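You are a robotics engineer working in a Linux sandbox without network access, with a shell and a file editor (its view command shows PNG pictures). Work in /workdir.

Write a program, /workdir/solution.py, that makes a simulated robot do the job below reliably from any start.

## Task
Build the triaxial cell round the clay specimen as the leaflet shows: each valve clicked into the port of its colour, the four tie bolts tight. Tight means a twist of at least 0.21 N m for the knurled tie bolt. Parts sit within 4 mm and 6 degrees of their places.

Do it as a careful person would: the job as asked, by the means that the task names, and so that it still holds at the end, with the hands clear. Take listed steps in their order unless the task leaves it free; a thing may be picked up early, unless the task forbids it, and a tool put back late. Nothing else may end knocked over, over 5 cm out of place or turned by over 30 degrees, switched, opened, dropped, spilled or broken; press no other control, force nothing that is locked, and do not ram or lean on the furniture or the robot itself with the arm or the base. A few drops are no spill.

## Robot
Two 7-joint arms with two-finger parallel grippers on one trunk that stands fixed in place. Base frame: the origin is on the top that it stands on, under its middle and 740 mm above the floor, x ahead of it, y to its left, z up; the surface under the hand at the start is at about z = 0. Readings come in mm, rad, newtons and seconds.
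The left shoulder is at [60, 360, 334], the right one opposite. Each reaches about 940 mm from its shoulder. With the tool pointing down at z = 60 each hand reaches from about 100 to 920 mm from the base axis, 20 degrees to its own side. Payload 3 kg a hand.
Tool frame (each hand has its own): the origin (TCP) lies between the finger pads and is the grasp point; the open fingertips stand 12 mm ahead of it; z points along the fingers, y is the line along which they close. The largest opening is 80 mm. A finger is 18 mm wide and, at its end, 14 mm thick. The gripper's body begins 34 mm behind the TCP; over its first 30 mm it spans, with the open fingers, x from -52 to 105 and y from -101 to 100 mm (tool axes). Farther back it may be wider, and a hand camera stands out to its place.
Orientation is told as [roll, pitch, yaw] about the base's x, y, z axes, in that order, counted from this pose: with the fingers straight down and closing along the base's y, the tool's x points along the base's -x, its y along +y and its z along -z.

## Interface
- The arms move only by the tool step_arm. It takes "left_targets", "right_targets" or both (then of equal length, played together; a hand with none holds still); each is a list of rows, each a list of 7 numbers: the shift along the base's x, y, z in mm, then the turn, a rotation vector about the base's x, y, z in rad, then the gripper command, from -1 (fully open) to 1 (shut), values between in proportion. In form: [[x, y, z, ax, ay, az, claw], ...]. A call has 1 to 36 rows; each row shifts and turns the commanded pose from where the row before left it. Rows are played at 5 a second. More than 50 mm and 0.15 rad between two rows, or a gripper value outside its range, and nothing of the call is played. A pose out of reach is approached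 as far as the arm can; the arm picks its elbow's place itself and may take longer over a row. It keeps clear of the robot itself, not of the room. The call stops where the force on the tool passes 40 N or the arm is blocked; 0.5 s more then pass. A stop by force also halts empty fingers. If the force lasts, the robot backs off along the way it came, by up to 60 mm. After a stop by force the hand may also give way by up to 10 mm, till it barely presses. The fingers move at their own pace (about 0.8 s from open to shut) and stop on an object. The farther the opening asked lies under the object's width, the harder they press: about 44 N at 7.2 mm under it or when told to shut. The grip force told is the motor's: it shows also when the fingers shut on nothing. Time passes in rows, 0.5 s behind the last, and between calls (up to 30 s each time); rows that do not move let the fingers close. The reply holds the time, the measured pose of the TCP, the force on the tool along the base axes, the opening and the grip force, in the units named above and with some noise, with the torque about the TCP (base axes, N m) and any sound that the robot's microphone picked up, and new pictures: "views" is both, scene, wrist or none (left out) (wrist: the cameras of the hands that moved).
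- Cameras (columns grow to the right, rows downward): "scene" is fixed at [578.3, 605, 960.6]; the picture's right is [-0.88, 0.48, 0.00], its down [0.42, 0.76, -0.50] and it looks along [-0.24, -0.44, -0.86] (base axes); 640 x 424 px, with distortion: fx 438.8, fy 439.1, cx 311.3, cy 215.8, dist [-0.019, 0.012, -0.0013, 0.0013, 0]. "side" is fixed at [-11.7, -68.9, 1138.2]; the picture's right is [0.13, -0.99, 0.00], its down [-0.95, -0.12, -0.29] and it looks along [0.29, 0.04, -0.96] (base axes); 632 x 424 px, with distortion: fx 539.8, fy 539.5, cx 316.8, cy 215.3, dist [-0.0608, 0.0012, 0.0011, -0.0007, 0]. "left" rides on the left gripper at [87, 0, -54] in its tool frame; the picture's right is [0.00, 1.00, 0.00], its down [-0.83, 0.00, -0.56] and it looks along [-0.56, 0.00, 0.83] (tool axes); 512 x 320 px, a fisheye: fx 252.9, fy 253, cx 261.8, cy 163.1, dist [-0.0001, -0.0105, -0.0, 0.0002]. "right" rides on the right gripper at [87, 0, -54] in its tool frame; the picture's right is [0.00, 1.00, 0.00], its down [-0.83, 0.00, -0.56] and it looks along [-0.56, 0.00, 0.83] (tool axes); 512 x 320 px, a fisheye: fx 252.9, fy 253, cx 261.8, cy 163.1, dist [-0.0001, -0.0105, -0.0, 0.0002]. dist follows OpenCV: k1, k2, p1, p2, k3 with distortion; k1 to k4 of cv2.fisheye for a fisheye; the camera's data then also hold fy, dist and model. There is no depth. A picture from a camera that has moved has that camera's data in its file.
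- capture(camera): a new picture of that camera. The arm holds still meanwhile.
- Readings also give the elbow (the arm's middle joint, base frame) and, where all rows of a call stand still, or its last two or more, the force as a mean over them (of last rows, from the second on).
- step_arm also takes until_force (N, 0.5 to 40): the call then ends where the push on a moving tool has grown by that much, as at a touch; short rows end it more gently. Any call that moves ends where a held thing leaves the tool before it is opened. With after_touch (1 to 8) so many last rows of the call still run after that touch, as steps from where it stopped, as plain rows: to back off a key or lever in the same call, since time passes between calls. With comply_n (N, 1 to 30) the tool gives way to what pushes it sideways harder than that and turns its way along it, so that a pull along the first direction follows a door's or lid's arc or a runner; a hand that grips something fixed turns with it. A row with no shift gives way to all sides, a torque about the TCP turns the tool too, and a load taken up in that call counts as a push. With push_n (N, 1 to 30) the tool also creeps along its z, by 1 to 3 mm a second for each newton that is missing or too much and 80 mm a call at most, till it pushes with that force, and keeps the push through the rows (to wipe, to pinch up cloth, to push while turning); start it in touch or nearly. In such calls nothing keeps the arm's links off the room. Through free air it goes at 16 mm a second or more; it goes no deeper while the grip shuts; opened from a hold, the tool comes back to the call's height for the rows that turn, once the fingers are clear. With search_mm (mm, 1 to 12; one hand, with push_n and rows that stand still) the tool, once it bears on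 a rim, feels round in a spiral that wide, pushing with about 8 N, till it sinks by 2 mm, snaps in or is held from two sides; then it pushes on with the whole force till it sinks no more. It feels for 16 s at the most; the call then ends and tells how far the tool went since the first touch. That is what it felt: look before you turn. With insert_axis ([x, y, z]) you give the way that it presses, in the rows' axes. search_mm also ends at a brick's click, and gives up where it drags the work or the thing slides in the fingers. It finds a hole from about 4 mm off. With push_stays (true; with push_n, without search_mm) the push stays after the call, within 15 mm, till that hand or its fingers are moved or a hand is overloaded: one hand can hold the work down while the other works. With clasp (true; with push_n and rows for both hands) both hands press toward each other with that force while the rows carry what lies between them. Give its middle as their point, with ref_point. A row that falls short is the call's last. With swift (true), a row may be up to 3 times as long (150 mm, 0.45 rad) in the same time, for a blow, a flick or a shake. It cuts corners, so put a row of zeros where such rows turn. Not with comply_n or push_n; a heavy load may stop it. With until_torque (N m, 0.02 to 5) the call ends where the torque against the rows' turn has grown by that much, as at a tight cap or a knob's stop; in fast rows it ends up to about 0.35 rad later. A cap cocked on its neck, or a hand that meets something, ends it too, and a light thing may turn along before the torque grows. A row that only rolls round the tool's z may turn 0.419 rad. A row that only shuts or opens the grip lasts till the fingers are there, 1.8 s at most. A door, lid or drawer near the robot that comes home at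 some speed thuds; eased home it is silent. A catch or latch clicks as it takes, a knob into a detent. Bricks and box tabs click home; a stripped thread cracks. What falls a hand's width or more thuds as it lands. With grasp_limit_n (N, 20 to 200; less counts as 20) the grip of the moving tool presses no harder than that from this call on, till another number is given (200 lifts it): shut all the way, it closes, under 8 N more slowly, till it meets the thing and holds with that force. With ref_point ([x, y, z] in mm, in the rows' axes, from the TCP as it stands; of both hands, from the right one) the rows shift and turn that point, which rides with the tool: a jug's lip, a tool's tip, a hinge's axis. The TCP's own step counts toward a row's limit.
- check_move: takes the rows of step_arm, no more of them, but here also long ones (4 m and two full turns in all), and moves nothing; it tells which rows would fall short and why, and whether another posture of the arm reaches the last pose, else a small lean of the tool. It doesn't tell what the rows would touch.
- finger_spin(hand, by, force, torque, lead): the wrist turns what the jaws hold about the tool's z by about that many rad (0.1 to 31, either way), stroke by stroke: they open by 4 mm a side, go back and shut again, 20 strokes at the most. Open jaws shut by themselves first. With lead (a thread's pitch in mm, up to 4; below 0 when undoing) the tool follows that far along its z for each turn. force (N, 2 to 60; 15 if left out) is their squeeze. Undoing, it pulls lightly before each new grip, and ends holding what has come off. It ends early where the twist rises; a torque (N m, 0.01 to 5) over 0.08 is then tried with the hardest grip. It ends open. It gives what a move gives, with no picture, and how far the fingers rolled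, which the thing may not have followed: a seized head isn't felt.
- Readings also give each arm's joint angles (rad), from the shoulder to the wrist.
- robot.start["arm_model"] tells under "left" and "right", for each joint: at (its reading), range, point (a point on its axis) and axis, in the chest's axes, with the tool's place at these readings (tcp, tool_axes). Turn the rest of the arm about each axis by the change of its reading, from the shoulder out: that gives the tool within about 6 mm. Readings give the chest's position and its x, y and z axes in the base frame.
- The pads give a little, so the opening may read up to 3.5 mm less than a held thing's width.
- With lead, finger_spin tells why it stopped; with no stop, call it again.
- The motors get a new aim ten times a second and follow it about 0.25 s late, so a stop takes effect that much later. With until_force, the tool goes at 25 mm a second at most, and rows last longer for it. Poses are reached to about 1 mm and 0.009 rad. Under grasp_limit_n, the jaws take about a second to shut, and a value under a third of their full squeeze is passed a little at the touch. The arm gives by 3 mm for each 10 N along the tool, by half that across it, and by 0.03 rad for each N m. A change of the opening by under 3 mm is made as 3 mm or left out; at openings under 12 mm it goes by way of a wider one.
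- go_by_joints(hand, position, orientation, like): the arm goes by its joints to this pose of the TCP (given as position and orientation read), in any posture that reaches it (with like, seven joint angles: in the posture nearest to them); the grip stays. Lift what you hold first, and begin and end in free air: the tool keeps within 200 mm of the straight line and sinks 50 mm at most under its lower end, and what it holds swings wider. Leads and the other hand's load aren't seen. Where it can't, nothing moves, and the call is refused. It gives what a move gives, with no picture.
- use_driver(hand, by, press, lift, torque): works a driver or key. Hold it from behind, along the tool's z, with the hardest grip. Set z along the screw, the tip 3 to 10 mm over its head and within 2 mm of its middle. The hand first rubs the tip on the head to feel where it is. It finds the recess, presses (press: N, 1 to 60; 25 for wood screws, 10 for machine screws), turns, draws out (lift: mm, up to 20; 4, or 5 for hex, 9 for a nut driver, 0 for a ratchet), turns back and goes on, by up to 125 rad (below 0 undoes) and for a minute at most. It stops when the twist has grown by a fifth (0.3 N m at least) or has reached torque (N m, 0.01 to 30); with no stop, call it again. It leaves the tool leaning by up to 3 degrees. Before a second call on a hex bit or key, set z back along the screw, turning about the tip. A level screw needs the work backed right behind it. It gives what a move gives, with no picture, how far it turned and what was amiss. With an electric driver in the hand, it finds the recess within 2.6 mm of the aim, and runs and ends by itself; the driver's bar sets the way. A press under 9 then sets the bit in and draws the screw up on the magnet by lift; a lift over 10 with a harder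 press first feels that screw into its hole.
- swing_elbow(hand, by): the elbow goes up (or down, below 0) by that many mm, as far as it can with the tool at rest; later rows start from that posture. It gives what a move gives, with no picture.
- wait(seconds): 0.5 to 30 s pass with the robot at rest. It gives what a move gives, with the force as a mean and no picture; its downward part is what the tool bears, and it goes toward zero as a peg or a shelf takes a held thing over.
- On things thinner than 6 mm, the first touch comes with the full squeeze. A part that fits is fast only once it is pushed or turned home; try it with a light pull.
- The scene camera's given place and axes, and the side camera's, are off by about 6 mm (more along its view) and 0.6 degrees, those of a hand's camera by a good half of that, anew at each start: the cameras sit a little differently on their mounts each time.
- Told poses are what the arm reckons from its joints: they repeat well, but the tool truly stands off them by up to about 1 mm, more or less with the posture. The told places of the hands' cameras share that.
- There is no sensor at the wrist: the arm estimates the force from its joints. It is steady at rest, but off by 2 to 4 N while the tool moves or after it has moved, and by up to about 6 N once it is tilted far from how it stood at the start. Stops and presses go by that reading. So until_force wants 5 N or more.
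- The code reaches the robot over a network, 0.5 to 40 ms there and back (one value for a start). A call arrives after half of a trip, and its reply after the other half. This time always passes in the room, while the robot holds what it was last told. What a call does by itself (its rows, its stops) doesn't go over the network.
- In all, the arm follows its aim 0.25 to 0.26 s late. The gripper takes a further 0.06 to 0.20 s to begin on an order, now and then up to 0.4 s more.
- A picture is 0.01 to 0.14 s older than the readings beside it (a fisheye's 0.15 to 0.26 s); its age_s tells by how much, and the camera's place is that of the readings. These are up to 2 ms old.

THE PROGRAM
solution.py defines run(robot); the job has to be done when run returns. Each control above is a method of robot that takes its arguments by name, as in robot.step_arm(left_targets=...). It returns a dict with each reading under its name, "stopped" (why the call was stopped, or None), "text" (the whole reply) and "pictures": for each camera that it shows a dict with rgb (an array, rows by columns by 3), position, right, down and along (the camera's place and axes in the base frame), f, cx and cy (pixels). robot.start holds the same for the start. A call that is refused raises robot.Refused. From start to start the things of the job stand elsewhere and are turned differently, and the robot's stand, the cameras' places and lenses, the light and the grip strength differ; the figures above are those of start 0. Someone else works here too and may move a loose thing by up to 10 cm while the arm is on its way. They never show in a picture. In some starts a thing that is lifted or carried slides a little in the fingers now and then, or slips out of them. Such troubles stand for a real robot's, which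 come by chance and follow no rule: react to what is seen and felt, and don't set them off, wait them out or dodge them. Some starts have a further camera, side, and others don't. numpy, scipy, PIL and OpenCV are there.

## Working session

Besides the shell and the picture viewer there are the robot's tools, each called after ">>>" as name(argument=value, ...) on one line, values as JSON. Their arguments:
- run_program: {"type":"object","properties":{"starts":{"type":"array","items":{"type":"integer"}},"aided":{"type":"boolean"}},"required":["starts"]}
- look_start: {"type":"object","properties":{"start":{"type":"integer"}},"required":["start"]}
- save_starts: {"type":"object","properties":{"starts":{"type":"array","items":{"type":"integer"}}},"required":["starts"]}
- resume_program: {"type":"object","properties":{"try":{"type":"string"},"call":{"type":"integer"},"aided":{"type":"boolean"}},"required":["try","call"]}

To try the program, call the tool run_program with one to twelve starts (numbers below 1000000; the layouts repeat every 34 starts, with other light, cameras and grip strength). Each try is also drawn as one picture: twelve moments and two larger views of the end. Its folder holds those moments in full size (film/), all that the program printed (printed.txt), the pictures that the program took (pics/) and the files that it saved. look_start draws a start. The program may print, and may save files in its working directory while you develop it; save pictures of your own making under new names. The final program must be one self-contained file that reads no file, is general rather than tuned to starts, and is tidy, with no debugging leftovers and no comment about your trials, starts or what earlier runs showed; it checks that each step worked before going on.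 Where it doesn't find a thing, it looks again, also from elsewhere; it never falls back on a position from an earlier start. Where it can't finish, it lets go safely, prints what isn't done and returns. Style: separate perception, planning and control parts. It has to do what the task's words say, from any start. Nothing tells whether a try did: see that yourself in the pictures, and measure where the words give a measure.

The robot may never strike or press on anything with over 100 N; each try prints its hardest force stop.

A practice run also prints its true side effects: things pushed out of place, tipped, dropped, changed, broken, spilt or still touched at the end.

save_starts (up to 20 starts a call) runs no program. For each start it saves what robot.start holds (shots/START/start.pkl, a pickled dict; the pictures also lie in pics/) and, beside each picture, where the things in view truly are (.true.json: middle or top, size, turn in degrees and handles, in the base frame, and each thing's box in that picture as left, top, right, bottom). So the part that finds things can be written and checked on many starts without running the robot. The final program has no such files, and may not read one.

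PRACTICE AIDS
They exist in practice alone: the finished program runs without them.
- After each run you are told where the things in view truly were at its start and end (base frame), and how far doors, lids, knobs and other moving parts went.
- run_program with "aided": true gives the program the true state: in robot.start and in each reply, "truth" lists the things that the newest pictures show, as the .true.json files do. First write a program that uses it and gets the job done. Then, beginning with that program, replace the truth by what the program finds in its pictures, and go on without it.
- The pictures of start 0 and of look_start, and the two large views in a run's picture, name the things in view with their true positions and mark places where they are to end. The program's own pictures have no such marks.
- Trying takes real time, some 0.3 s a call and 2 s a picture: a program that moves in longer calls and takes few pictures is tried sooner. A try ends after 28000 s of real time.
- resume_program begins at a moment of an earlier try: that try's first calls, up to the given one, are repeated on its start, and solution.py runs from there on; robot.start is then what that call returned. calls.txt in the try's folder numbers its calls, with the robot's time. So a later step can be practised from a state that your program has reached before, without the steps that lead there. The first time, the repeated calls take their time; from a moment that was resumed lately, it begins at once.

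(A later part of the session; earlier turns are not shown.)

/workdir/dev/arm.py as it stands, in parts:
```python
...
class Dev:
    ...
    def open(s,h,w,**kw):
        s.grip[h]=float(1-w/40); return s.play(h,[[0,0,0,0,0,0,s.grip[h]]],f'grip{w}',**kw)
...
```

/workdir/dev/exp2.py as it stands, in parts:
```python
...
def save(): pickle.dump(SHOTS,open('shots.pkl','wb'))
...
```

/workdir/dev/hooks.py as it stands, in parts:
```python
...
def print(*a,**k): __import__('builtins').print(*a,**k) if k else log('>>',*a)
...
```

View /workdir/tmp/sheet.jpg

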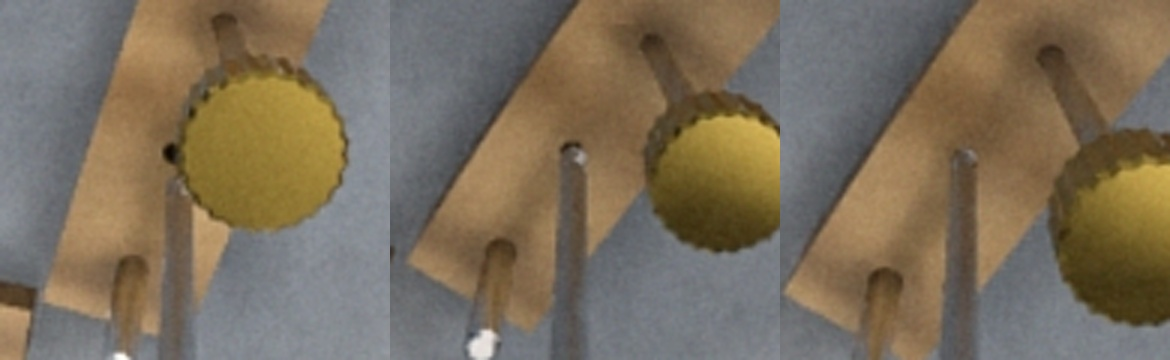

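```bash
cd /workdir; sed -n 108,192p src/d3_find.py; cat dev/t_held.py | head -30; ls -d runs/06[01]_* runs/063*| tr '\n' ' '
```

```text
        x[free] -= np.linalg.solve(J.T @ (J * weight[:, None]) + np.diag(prior), J.T @ (weight * r) + prior * x[free])
    return x


ON_TABLE, ASKEW, IN_RACK = vec(20, 20, 0, 0, 0, 0.3), vec(20, 20, 8, 0.08, 0.08, 0.3), vec(1, 1, 0, 0.03, 0.03, 0)


def measure(views, name, guess, spread=ON_TABLE, frame=None, reach=4.0):
    """Fits a part's edges to the pictures.

    spread tells how far it may have shifted along and turned about the axes of frame.
    The quality is the share of its visible edges that the pictures bear out.
    """
    frame = frame or Pose(guess.p)
    held = frame.inverse() * guess

    def posed(x):
        return frame * Pose(x[:3], turn(x[3:])) * held

    x = np.zeros(6)
    for window in [w for w in (9.0, 6.0, 4.0, 3.0, 2.0, 1.5) if w <= reach]:
        found = [match_edges(v, name, posed(x), window) for v in views]
        strength = np.concatenate([m.strength for m in found])
        if len(strength) < 8:
            return Measure(guess, 0.0, len(strength))
        x = solve(lambda x: np.concatenate([misfit(m, posed(x)) for m in found]), strength, x, spread, window / 2)
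    off = np.concatenate([misfit(m, posed(x)) for m in found])
    return Measure(posed(x), np.mean(strength * ramp(np.abs(off), 1.4, 0.7)), len(off))


def measure_around(views, name, guess):
    """Measures a part that rests on the table, from several starts round the guess if need be."""
    best = measure(views, name, guess, reach=6)
    for shift in np.vstack([circle(4, 0, 6), circle(8, 0, 8)]):
        if best.quality > 0.65:
            break
        fit = measure(views, name, guess.shifted(shift), reach=6)
        if fit.quality > best.quality + 0.08:
            best = fit
    return best


def mishaps(name, held):
    """How a part may have slid or swung in the fingers: poses to start from, and the spread round them."""
    if kind_of(name) in ("stone", *STUBBY):
        return [held.shifted(-by * held.axis) for by in (2, 4, 6, 9, 12)], vec(0.4, 0.3, 2, 0.003, 0.01, 0.003)
    moves = itertools.product((0, -4, 4), (0, 4, 8, 12, -4), (0, -0.15, 0.15))
    return [Pose([x, 0, z], turn(EY * swing)) * held for x, z, swing in moves], vec(3, 0.3, 4, 0.003, 0.1, 0.003)


def measure_hanging(view, name, held):
    """A long rod's pose in the hand.  Only a wide swing shows well; the rest is left to be felt."""
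    tool, spread = view.tool, vec(0.15, 0.3, 0.15, 0.003, 0, 0.003)
    best = measure([view], name, tool * held, spread, tool)
    if best.quality < 0.5:
        swings = [measure([view], name, tool * Pose(slide * EZ, turn(EY * swing)) * held,
                          spread + vec(0, 0, 2, 0, 0.03, 0), tool, 6)
                  for slide, swing in itertools.product((0, 5), np.linspace(-0.32, 0.32, 9))]
        best = max([best] + [fit for fit in swings if fit.quality > 0.62], key=lambda fit: fit.quality)
    return best._replace(pose=tool.inverse() * best.pose)


def measure_held(view, name, held):
    """A part's pose in the hand that took the picture."""
    if kind_of(name) in RODS and held.axis[2] < -0.9:
        return measure_hanging(view, name, held)
    tool, (starts, spread) = view.tool, mishaps(name, held)
    spread[5] += 0.1 * (name == "plate")
    fits = [measure([view], name, tool * held, np.minimum(spread, [1, 1, 0.15, 1, 1, 1]), tool)]
    if fits[0].quality < 0.85 or norm(fits[0].pose.p - tool(held.p)) > 2.5:
        fits += [measure([view], name, tool * start, spread, tool, 6) for start in starts]

    def merit(fit):
        slide = tool.twist_to(fit.pose * held.inverse()) * vec(0.003, 0.003, 0.002, 0.05, 0.05, 0.05)
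        benefit = 0.3 * max(fit.quality - 0.55, 0) if fit is fits[0] else 0.0
        return fit.quality * min(fit.seen / max(fits[0].seen, 1), 1) - norm(slide) + benefit

    best = max(fits, key=merit)
    seen = tool.inverse() * best.pose
    # From so near, a slight shift toward the camera is more likely an error in the camera's own place.
    if kind_of(name) in (*FACE_TO_FACE, "anvil") and abs(seen.p[0] - held.p[0]) < 2.2:
        seen = seen.shifted((held.p[0] - seen.p[0]) * EX)
    return best._replace(pose=seen)


from off2 import *
import re,sys,collections
src=open('/workdir/tmp/src_060/d3_find.py').read(); old=src[src.index('def measure_held'):src.index('def calibrate')].replace('def measure_held','def old_held'); exec(old)
NAMES={'porous stone':'stone','clay specimen':'specimen','specimen top cap':'cap','seal ring':'ring','clear chamber':'chamber','top plate':'plate','loading piston':'piston','piston anvil':'anvil','knurled tie bolt':'bolt',**{f'{c} valve':'valve' for c in COLOURS}}
def terr(n,pose,T):
    k=kind_of(n); mid=vec(0,0,23) if n=='plate' else vec(0,0,TURNED[k][-1][2]/2)
    c=[(pose(mid)-t['centre'],t) for t in T if NAMES.get(t['name'])==k]
    if not c: return None
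    e,t=min(c,key=lambda x:norm(x[0])); return norm(e),abs(np.degrees(angle_between(pose.axis,EZ))-t['tilt'])
res=collections.defaultdict(list)
for d in sorted(glob.glob('/workdir/runs/'+sys.argv[1])):
    try: r=Run(d.split('/')[-1])
    except Exception: continue
    for i,s in enumerate(r.S):
        if s['tag'] in('aim','hand_over') and s['cam'] in s['loads'] and s['truth']:
            n,p,R=s['loads'][s['cam']]; held=Pose(p,R)
            if kind_of(n) in('bolt','piston') and held.axis[2]<-0.9: continue
            v=r.view(i); a,b=old_held(v,n,held),measure_held(v,n,held); ea,eb=terr(n,v.tool*a.pose,s['truth']),terr(n,v.tool*b.pose,s['truth'])
            if ea is None: continue
            res[kind_of(n)].append((*ea,*eb))
            if abs(ea[0]-eb[0])>1 or abs(ea[1]-eb[1])>2 or eb[0]>2.6 or 50>eb[1]>4: print(d[-12:],i,n,f'old {ea[0]:.1f} {ea[1]:.1f} q{a.quality:.2f} n{a.seen} new {eb[0]:.1f} {eb[1]:.1f} q{b.quality:.2f} n{b.seen} prior',np.round(terr(n,v.tool*held,s['truth']),1),flush=True)
for k,x in res.items(): print(k,len(x),np.mean(x,0).round(2),np.max(x,0).round(1))
runs/060_start35 runs/060_start36 runs/060_start41 runs/060_start42 runs/060_start48 runs/060_start62 runs/060_start65 runs/060_start66 runs/060_start67 runs/060_start72 runs/060_start73 runs/060_start74 runs/061_start106 runs/061_start107 runs/061_start43 runs/061_start49 runs/061_start50 runs/061_start51 runs/061_start52 runs/061_start69 runs/061_start70 runs/061_start78 runs/063_start106 runs/063_start34 runs/063_start38 runs/063_start46 runs/063_start78 
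```

```bash
cd /workdir && md5sum solution.py && ls runs | tail -15 && wc -l src/* && cat build.sh && ls runs/064_start140 runs/064_start140/film
```

```text
d487b949b1aad3ec786b42af14c98b23  solution.py
063_start106
063_start34
063_start38
063_start46
063_start78
064_start140
064_start141
064_start146
064_start155
064_start156
064_start162
064_start163
064_start164
064_start165
064_start166
    15 src/a_head.py
   145 src/b_geom.py
    69 src/c_parts.py
   174 src/d1_view.py
   196 src/d2_looks.py
   219 src/d3_find.py
   128 src/d4_stock.py
   170 src/e_kin.py
   284 src/f_plan.py
   429 src/g_moves.py
   215 src/h_ctrl.py
   482 src/j_job.py
   502 src/k_steps.py
  3028 total
#!/bin/bash
# usage: build.sh [extra files...]  (no arguments: the final file)
cd /workdir; cat src/*.py "$@" > solution.py; python3 -m py_compile solution.py && wc -l solution.py
runs/064_start140:
calls.txt
film
film.png
pics
printed.txt
solution.py

runs/064_start140/film:
00_0s.png
01_78s.png
02_118s.png
03_193s.png
04_352s.png
05_553s.png
06_756s.png
07_1035s.png
08_1273s.png
09_1568s.png
10_1832s.png
11_2169s.png
```

```bash
cd /workdir && python3 -c "
from PIL import Image
import glob
for s in [140,141]:
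    im=Image.open(f'runs/064_start{s}/film.png'); print(im.size)
    for f in sorted(glob.glob(f'runs/064_start{s}/film/*'))[-1:]:
        print(f, Image.open(f).size)
"
```

```text
(1280, 1000)
runs/064_start140/film/11_2169s.png (640, 400)
(1280, 1000)
runs/064_start141/film/11_2067s.png (640, 400)
```

View /workdir/runs/064_start140/film.png

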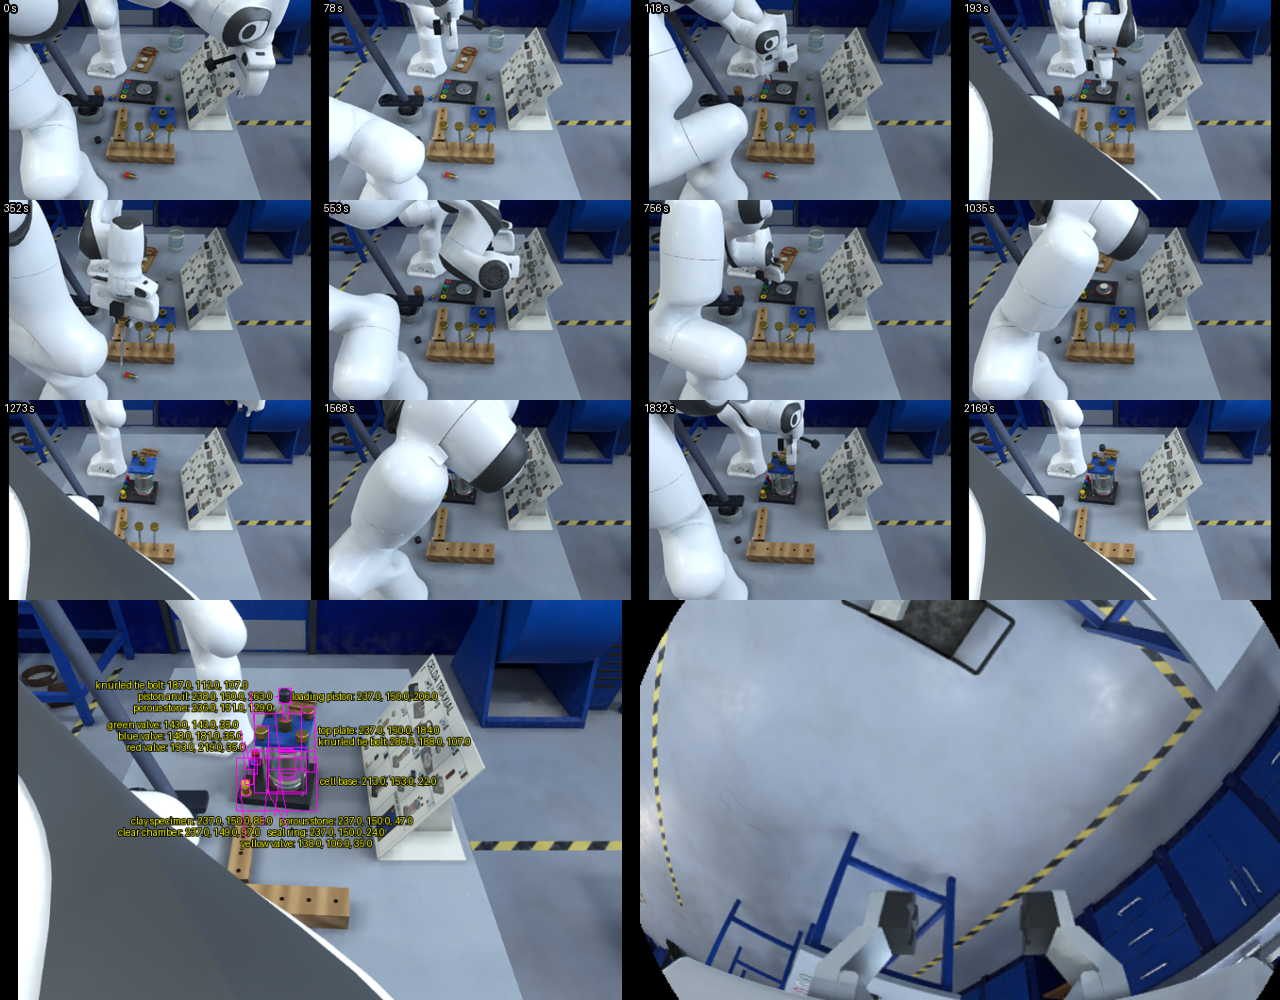

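```bash
cd /workdir && cat > tmp/ends.py <<'E'
import sys,glob
from PIL import Image, ImageDraw
import numpy as np
run=sys.argv[1]; starts=sys.argv[2:]
ims=[]
for s in starts:
    f=sorted(glob.glob(f'runs/{run}_start{s}/film/*'))[-1]
    im=Image.open(f).convert('RGB')
    big=np.array(Image.open(f'runs/{run}_start{s}/film.png').convert('RGB'))[600:,:640].astype(int)
    m=(big[...,0]>230)&(big[...,1]<40)&(big[...,2]>230)
    ys,xs=np.nonzero(m)
    cx,cy=int(np.median(xs)),int(np.median(ys))
    c=im.crop((cx-80,cy-90,cx+80,cy+70)).resize((480,480),Image.LANCZOS)
    ImageDraw.Draw(c).text((4,4),s,fill=(255,255,0))
    ims.append(c)
n=len(ims); cols=3; rows=(n+cols-1)//cols
W=Image.new('RGB',(480*cols,480*rows))
for i,c in enumerate(ims): W.paste(c,(480*(i%cols),480*(i//cols)))
W.save('tmp/ends.png')
E
python3 tmp/ends.py 064 140 141 146 156 162 163 164 165 166
```

```text
(no output)
```

View /workdir/tmp/ends.png

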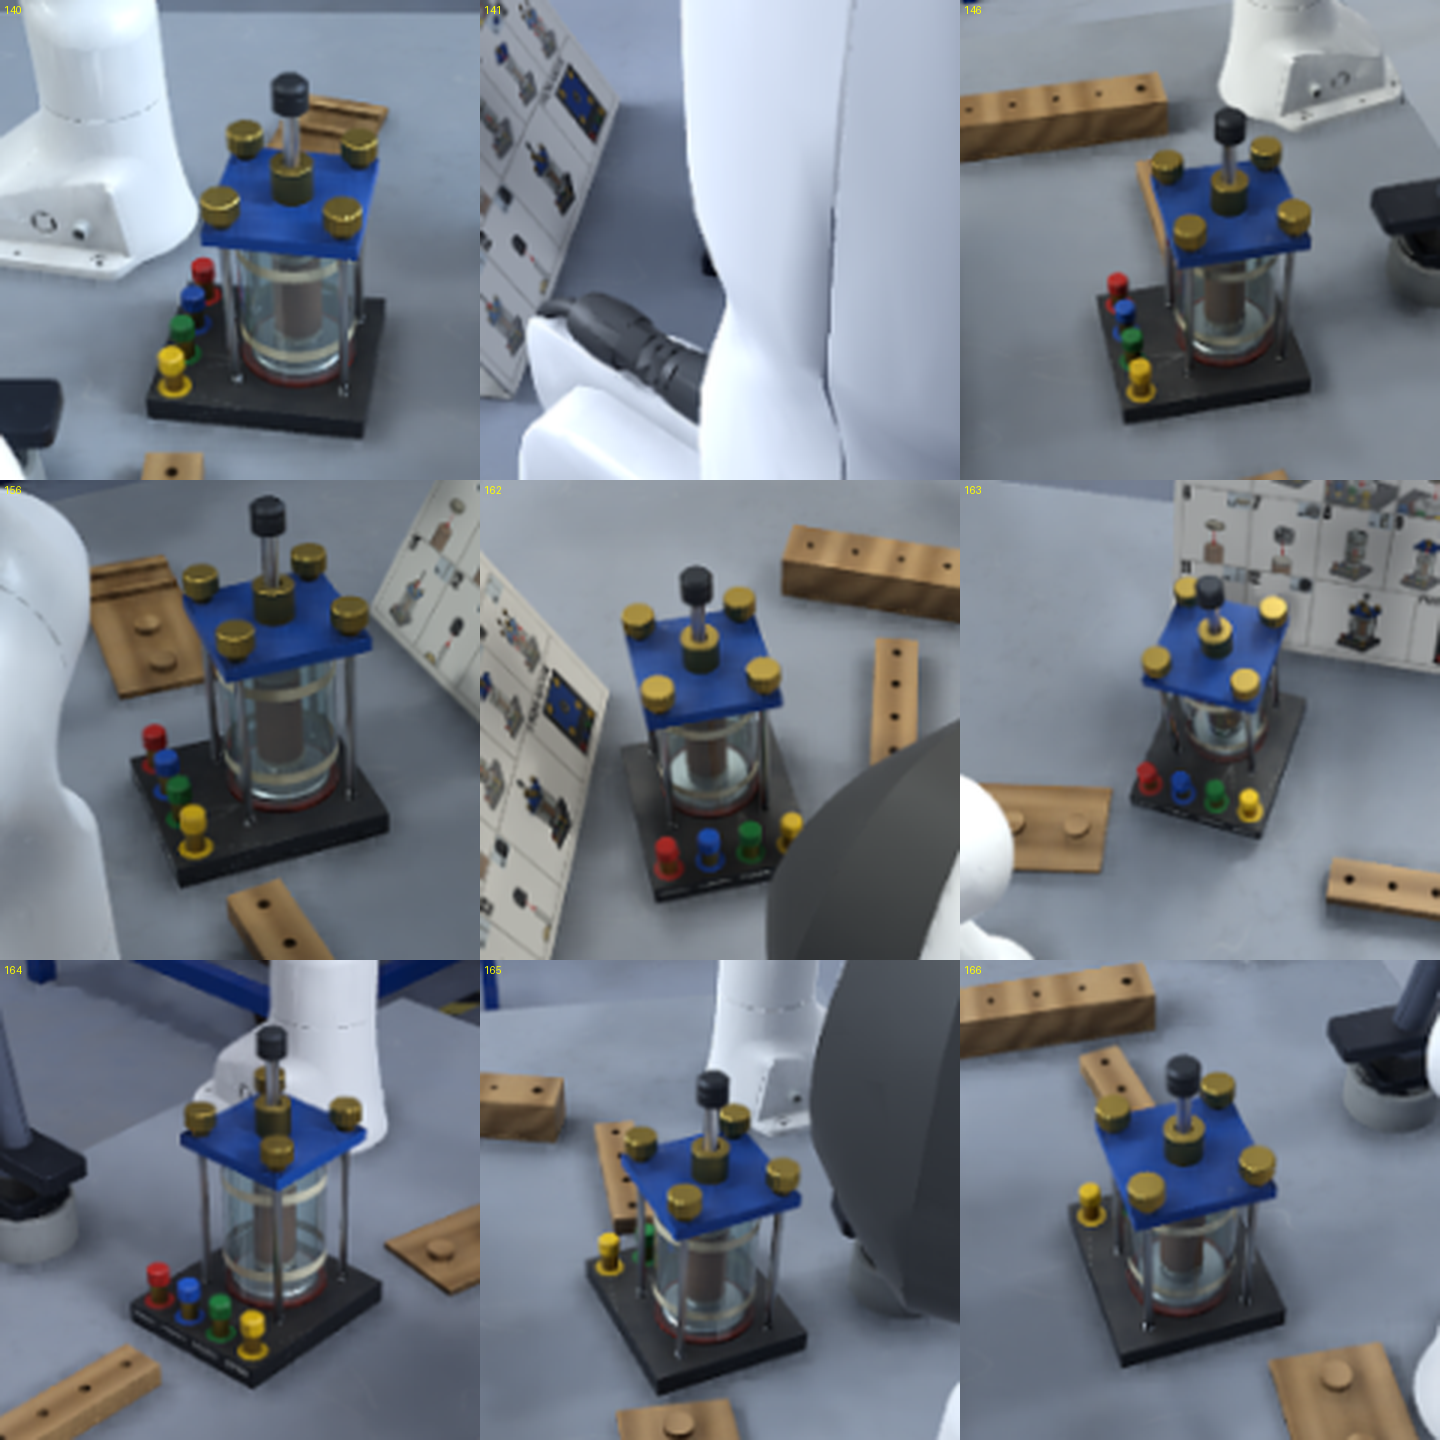

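```bash
cd /workdir && ls runs/064_start141/pics | grep png | tail -6; cat src/d3_find.py
```

```text
863_left.png
885_left.png
896_left.png
900_left.png
922_left.png
982_left.png
# ============================================================================
# Perception: searching and measuring
# ============================================================================

def clue_values(views, clue, p, R):
    """How well a clue holds, from 0 to 1, for a part at positions p and rotations R."""
    name, points = clue[:2]
    places = points @ np.swapaxes(R, -1, -2) + p[:, None]
    middles = places.mean(1)
    worth = np.array([v.sees(middles) / norm(middles - v.camera.p) ** 7 for v in views])
    worth = worth / (worth.max(0) + 1e-40) if len(views) > 1 else np.ones((1, len(p)))
    total, weight = np.zeros(places.shape[:2]), np.full(places.shape[:2], 1e-3)
    for view, share in zip(views, worth):
        use = np.flatnonzero(share > 0.12)
        pixels = view.pixels(places[use])
        if name == "edge":
            dx, dy = np.moveaxis(unit(view.pixels(places[use] + clue[2] @ np.swapaxes(R[use], -1, -2)) - pixels), -1, 0)
            value = dot(view.sample(view.layer("grain"), pixels), np.stack([dy * dy - dx * dx, -2 * dx * dy], -1))
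        else:
            value = view.sample(view.layer(name.split()[-1]), pixels)
            value = 1 - value if name.startswith("not") else value
        seen = view.sees(places[use], pixels) * share[use, None]
        total[use] += value * seen
        weight[use] += seen
    counted = weight > 0.01
    return (total / weight).sum(1) / np.maximum(counted.sum(1), 0.6 * len(points))


def best_of(scores, count):
    """The indices of the best scores, with no leaning among those that are much alike."""
    return np.argsort(np.random.default_rng(0).uniform(0, 0.01, len(scores)) - scores)[:count]


def search(views, rest, centre, reach, count=3):
    """The likeliest poses of a part that rests so within reach (x, y) of centre, with their scores."""
    step = np.clip(1.7 * min(v.mm_per_pixel(centre) for v in views), 1.5, 3.0)
    p = grid(*(np.arange(c - r, c + r, step) for c, r in zip(centre, np.broadcast_to(reach, 2))), 0)
    R = np.broadcast_to(rest.pose.R, (len(p), 3, 3))
    if rest.swing:
        paint, points = rest.clues[0][:2]
        anchor = rest.pose(points[0] if paint != "edge" else points[len(points) // 4])
        paint = "edgy" if paint == "edge" else paint
        spots = p[clue_values(views, (paint, anchor[None] * EZ), p, np.broadcast_to(np.eye(3), R.shape)) > 0.4]
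        spots = spots[::len(spots) // 12000 + 1]
        size = max(norm(rest.pose(clue[1]) - anchor).max() for clue in rest.clues)
        yaws = turn(np.outer(np.arange(-rest.swing, rest.swing, np.clip(1.5 * step / size, 0.04, 0.15)), EZ))
        p = (spots[:, None] + yaws @ (rest.pose.p - anchor * vec(1, 1, 0))).reshape(-1, 3)
        R = np.tile(yaws @ rest.pose.R, (len(spots), 1, 1))
    else:
        p = p + rest.pose.p
    score = np.zeros(len(p))
    for clue, keep in zip(rest.clues, [20000, 8000] + [4000] * len(rest.clues)):
        for first in range(0, len(p), 20000):
            part = slice(first, first + 20000)
            score[part] += clue_values(views, clue, p[part], R[part]) / len(rest.clues)
        best = best_of(score, keep)
        p, R, score = p[best], R[best], score[best]
    found, best = [], np.argsort(-score)
    p, R, score = p[best], R[best], score[best]
    while len(p) and len(found) < count:
        found.append((score[0], Pose(p[0], R[0])))
        apart = norm(p - p[0]) > 12
        p, R, score = p[apart], R[apart], score[apart]
    return found


Matches = namedtuple("Matches", "view points normals pixels strength")
Measure = namedtuple("Measure", "pose quality seen")


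def match_edges(view, name, pose, reach):
    """The picture's edges that lie within reach pixels of the part's visible edges."""
    eye = pose.inverse()(view.camera.p)
    points, tangents = look_of(name).edges(eye, 3 * view.mm_per_pixel(pose.p))
    places = pose(points)
    pixels = view.pixels(places)
    along = view.pixels(pose(points + tangents)) - pixels
    normals = unit(along)[:, ::-1] * [1, -1]
    shown = view.sees(places, pixels + 2 * normals) & view.sees(places, pixels - 2 * normals)
    for solid in opaque(name):
        shown &= solid.first_hit(eye, points - eye, -0.5) > 1
    points, pixels, normals, along = points[shown], pixels[shown], normals[shown], unit(along[shown])
    offsets = np.arange(-reach - 1, reach + 1.1, 0.5)
    lines = pixels[:, None] + offsets[:, None] * normals[:, None]
    profile = sum(view.sample(view.layer("contrast"), lines + k * along[:, None]) for k in (-1, 0, 1)) / 3
    slope = norm(profile[:, 2:] - profile[:, :-2])
    before, at, after = slope[:, :-2], slope[:, 1:-1], slope[:, 2:]
    peaks = ((at >= before) & (at > after)) * np.sqrt(at) * np.exp(-(offsets[2:-2] / reach) ** 2)
    row, best = np.arange(len(points)), peaks.argmax(1)
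    before, at, after = before[row, best], at[row, best], after[row, best]
    shift = offsets[2:-2][best] + np.clip(0.25 * (after - before) / (2 * at - before - after + 1e-9), -0.25, 0.25)
    strength = ramp(at, 0.008, 0.04) * (peaks[row, best] > 0)
    return Matches(view, points, normals, pixels + shift[:, None] * normals, strength)


def misfit(matches, pose, camera=None):
    return dot(matches.view.pixels(pose(matches.points), camera) - matches.pixels, matches.normals)


def solve(residuals, strength, start, spread, scale):
    """Robust least squares for unknowns that are thought to lie within spread of nought."""
    x, free = start.copy(), np.flatnonzero(spread)
    for _ in range(4):
        r = residuals(x)
        J = np.stack([(residuals(x + 1e-4 * np.eye(len(x))[k]) - r) / 1e-4 for k in free], -1)
        weight = strength / (1 + (r / scale) ** 2) ** 2
        prior = 1 / spread[free] ** 2
        x[free] -= np.linalg.solve(J.T @ (J * weight[:, None]) + np.diag(prior), J.T @ (weight * r) + prior * x[free])
    return x


ON_TABLE, ASKEW, IN_RACK = vec(20, 20, 0, 0, 0, 0.3), vec(20, 20, 8, 0.08, 0.08, 0.3), vec(1, 1, 0, 0.03, 0.03, 0)


def measure(views, name, guess, spread=ON_TABLE, frame=None, reach=4.0):
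    """Fits a part's edges to the pictures.

    spread tells how far it may have shifted along and turned about the axes of frame.
    The quality is the share of its visible edges that the pictures bear out.
    """
    frame = frame or Pose(guess.p)
    held = frame.inverse() * guess

    def posed(x):
        return frame * Pose(x[:3], turn(x[3:])) * held

    x = np.zeros(6)
    for window in [w for w in (9.0, 6.0, 4.0, 3.0, 2.0, 1.5) if w <= reach]:
        found = [match_edges(v, name, posed(x), window) for v in views]
        strength = np.concatenate([m.strength for m in found])
        if len(strength) < 8:
            return Measure(guess, 0.0, len(strength))
        x = solve(lambda x: np.concatenate([misfit(m, posed(x)) for m in found]), strength, x, spread, window / 2)
    off = np.concatenate([misfit(m, posed(x)) for m in found])
    return Measure(posed(x), np.mean(strength * ramp(np.abs(off), 1.4, 0.7)), len(off))


def measure_around(views, name, guess):
    """Measures a part that rests on the table, from several starts round the guess if need be."""
    best = measure(views, name, guess, reach=6)
    for shift in np.vstack([circle(4, 0, 6), circle(8, 0, 8)]):
        if best.quality > 0.65:
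            break
        fit = measure(views, name, guess.shifted(shift), reach=6)
        if fit.quality > best.quality + 0.08:
            best = fit
    return best


def mishaps(name, held):
    """How a part may have slid or swung in the fingers: poses to start from, and the spread round them."""
    if kind_of(name) in ("stone", *STUBBY):
        return [held.shifted(-by * held.axis) for by in (2, 4, 6, 9, 12)], vec(0.4, 0.3, 2, 0.003, 0.01, 0.003)
    moves = itertools.product((0, -4, 4), (0, 4, 8, 12, -4), (0, -0.15, 0.15))
    return [Pose([x, 0, z], turn(EY * swing)) * held for x, z, swing in moves], vec(3, 0.3, 4, 0.003, 0.1, 0.003)


def measure_hanging(view, name, held):
    """A long rod's pose in the hand.  Only a wide swing shows well; the rest is left to be felt."""
    tool, spread = view.tool, vec(0.15, 0.3, 0.15, 0.003, 0, 0.003)
    best = measure([view], name, tool * held, spread, tool)
    if best.quality < 0.5:
        swings = [measure([view], name, tool * Pose(slide * EZ, turn(EY * swing)) * held,
                          spread + vec(0, 0, 2, 0, 0.03, 0), tool, 6)
                  for slide, swing in itertools.product((0, 5), np.linspace(-0.32, 0.32, 9))]
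        best = max([best] + [fit for fit in swings if fit.quality > 0.62], key=lambda fit: fit.quality)
    return best._replace(pose=tool.inverse() * best.pose)


def measure_held(view, name, held):
    """A part's pose in the hand that took the picture."""
    if kind_of(name) in RODS and held.axis[2] < -0.9:
        return measure_hanging(view, name, held)
    tool, (starts, spread) = view.tool, mishaps(name, held)
    spread[5] += 0.1 * (name == "plate")
    fits = [measure([view], name, tool * held, np.minimum(spread, [1, 1, 0.15, 1, 1, 1]), tool)]
    if fits[0].quality < 0.85 or norm(fits[0].pose.p - tool(held.p)) > 2.5:
        fits += [measure([view], name, tool * start, spread, tool, 6) for start in starts]

    def merit(fit):
        slide = tool.twist_to(fit.pose * held.inverse()) * vec(0.003, 0.003, 0.002, 0.05, 0.05, 0.05)
        benefit = 0.3 * max(fit.quality - 0.55, 0) if fit is fits[0] else 0.0
        return fit.quality * min(fit.seen / max(fits[0].seen, 1), 1) - norm(slide) + benefit

    best = max(fits, key=merit)
    seen = tool.inverse() * best.pose
    # From so near, a slight shift toward the camera is more likely an error in the camera's own place.
    if kind_of(name) in (*FACE_TO_FACE, "anvil") and abs(seen.p[0] - held.p[0]) < 2.2:
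        seen = seen.shifted((held.p[0] - seen.p[0]) * EX)
    return best._replace(pose=seen)


def calibrate(views, base):
    """Corrects a hand camera's mount by pictures of the base from several sides."""
    eye = views[0].eye
    spread = vec(4, 4, 4, 0.006, 0.006, 0.006, 20, 20, 0.3)
    x = vec(Pose().twist_to(eye.correction), 0, 0, 0)

    def posed(x):
        return Pose().nudged(x[:6]), base.nudged(vec(x[6:8], 0, 0, 0, x[8]))

    def residuals(x):
        correction, pose = posed(x)
        return np.concatenate([misfit(m, pose, m.view.told * correction) for m in found])

    own = []
    for view in views:
        rough = search([view], LOOKS["base"].rests[0], base(PORTS[0]), 15, count=1)
        own.append(measure([view], "base", rough[0][1] if rough else base, vec(9, 9, 5, 0.01, 0.01, 0.05)))
    found = [match_edges(v, "base", m.pose, 1.5) for v, m in zip(views, own) if m.quality > 0.5]
    if len(found) < 3:
        return None
    strength = np.concatenate([m.strength for m in found])
    for scale in (30, 5, 1.5, 0.7):
        x = solve(residuals, strength, x, spread, scale)
    (eye.correction, pose), eye.calibrated = posed(x), True
    return Measure(pose, np.mean(strength * ramp(np.abs(residuals(x)), 1.4, 0.7)), len(strength))
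```

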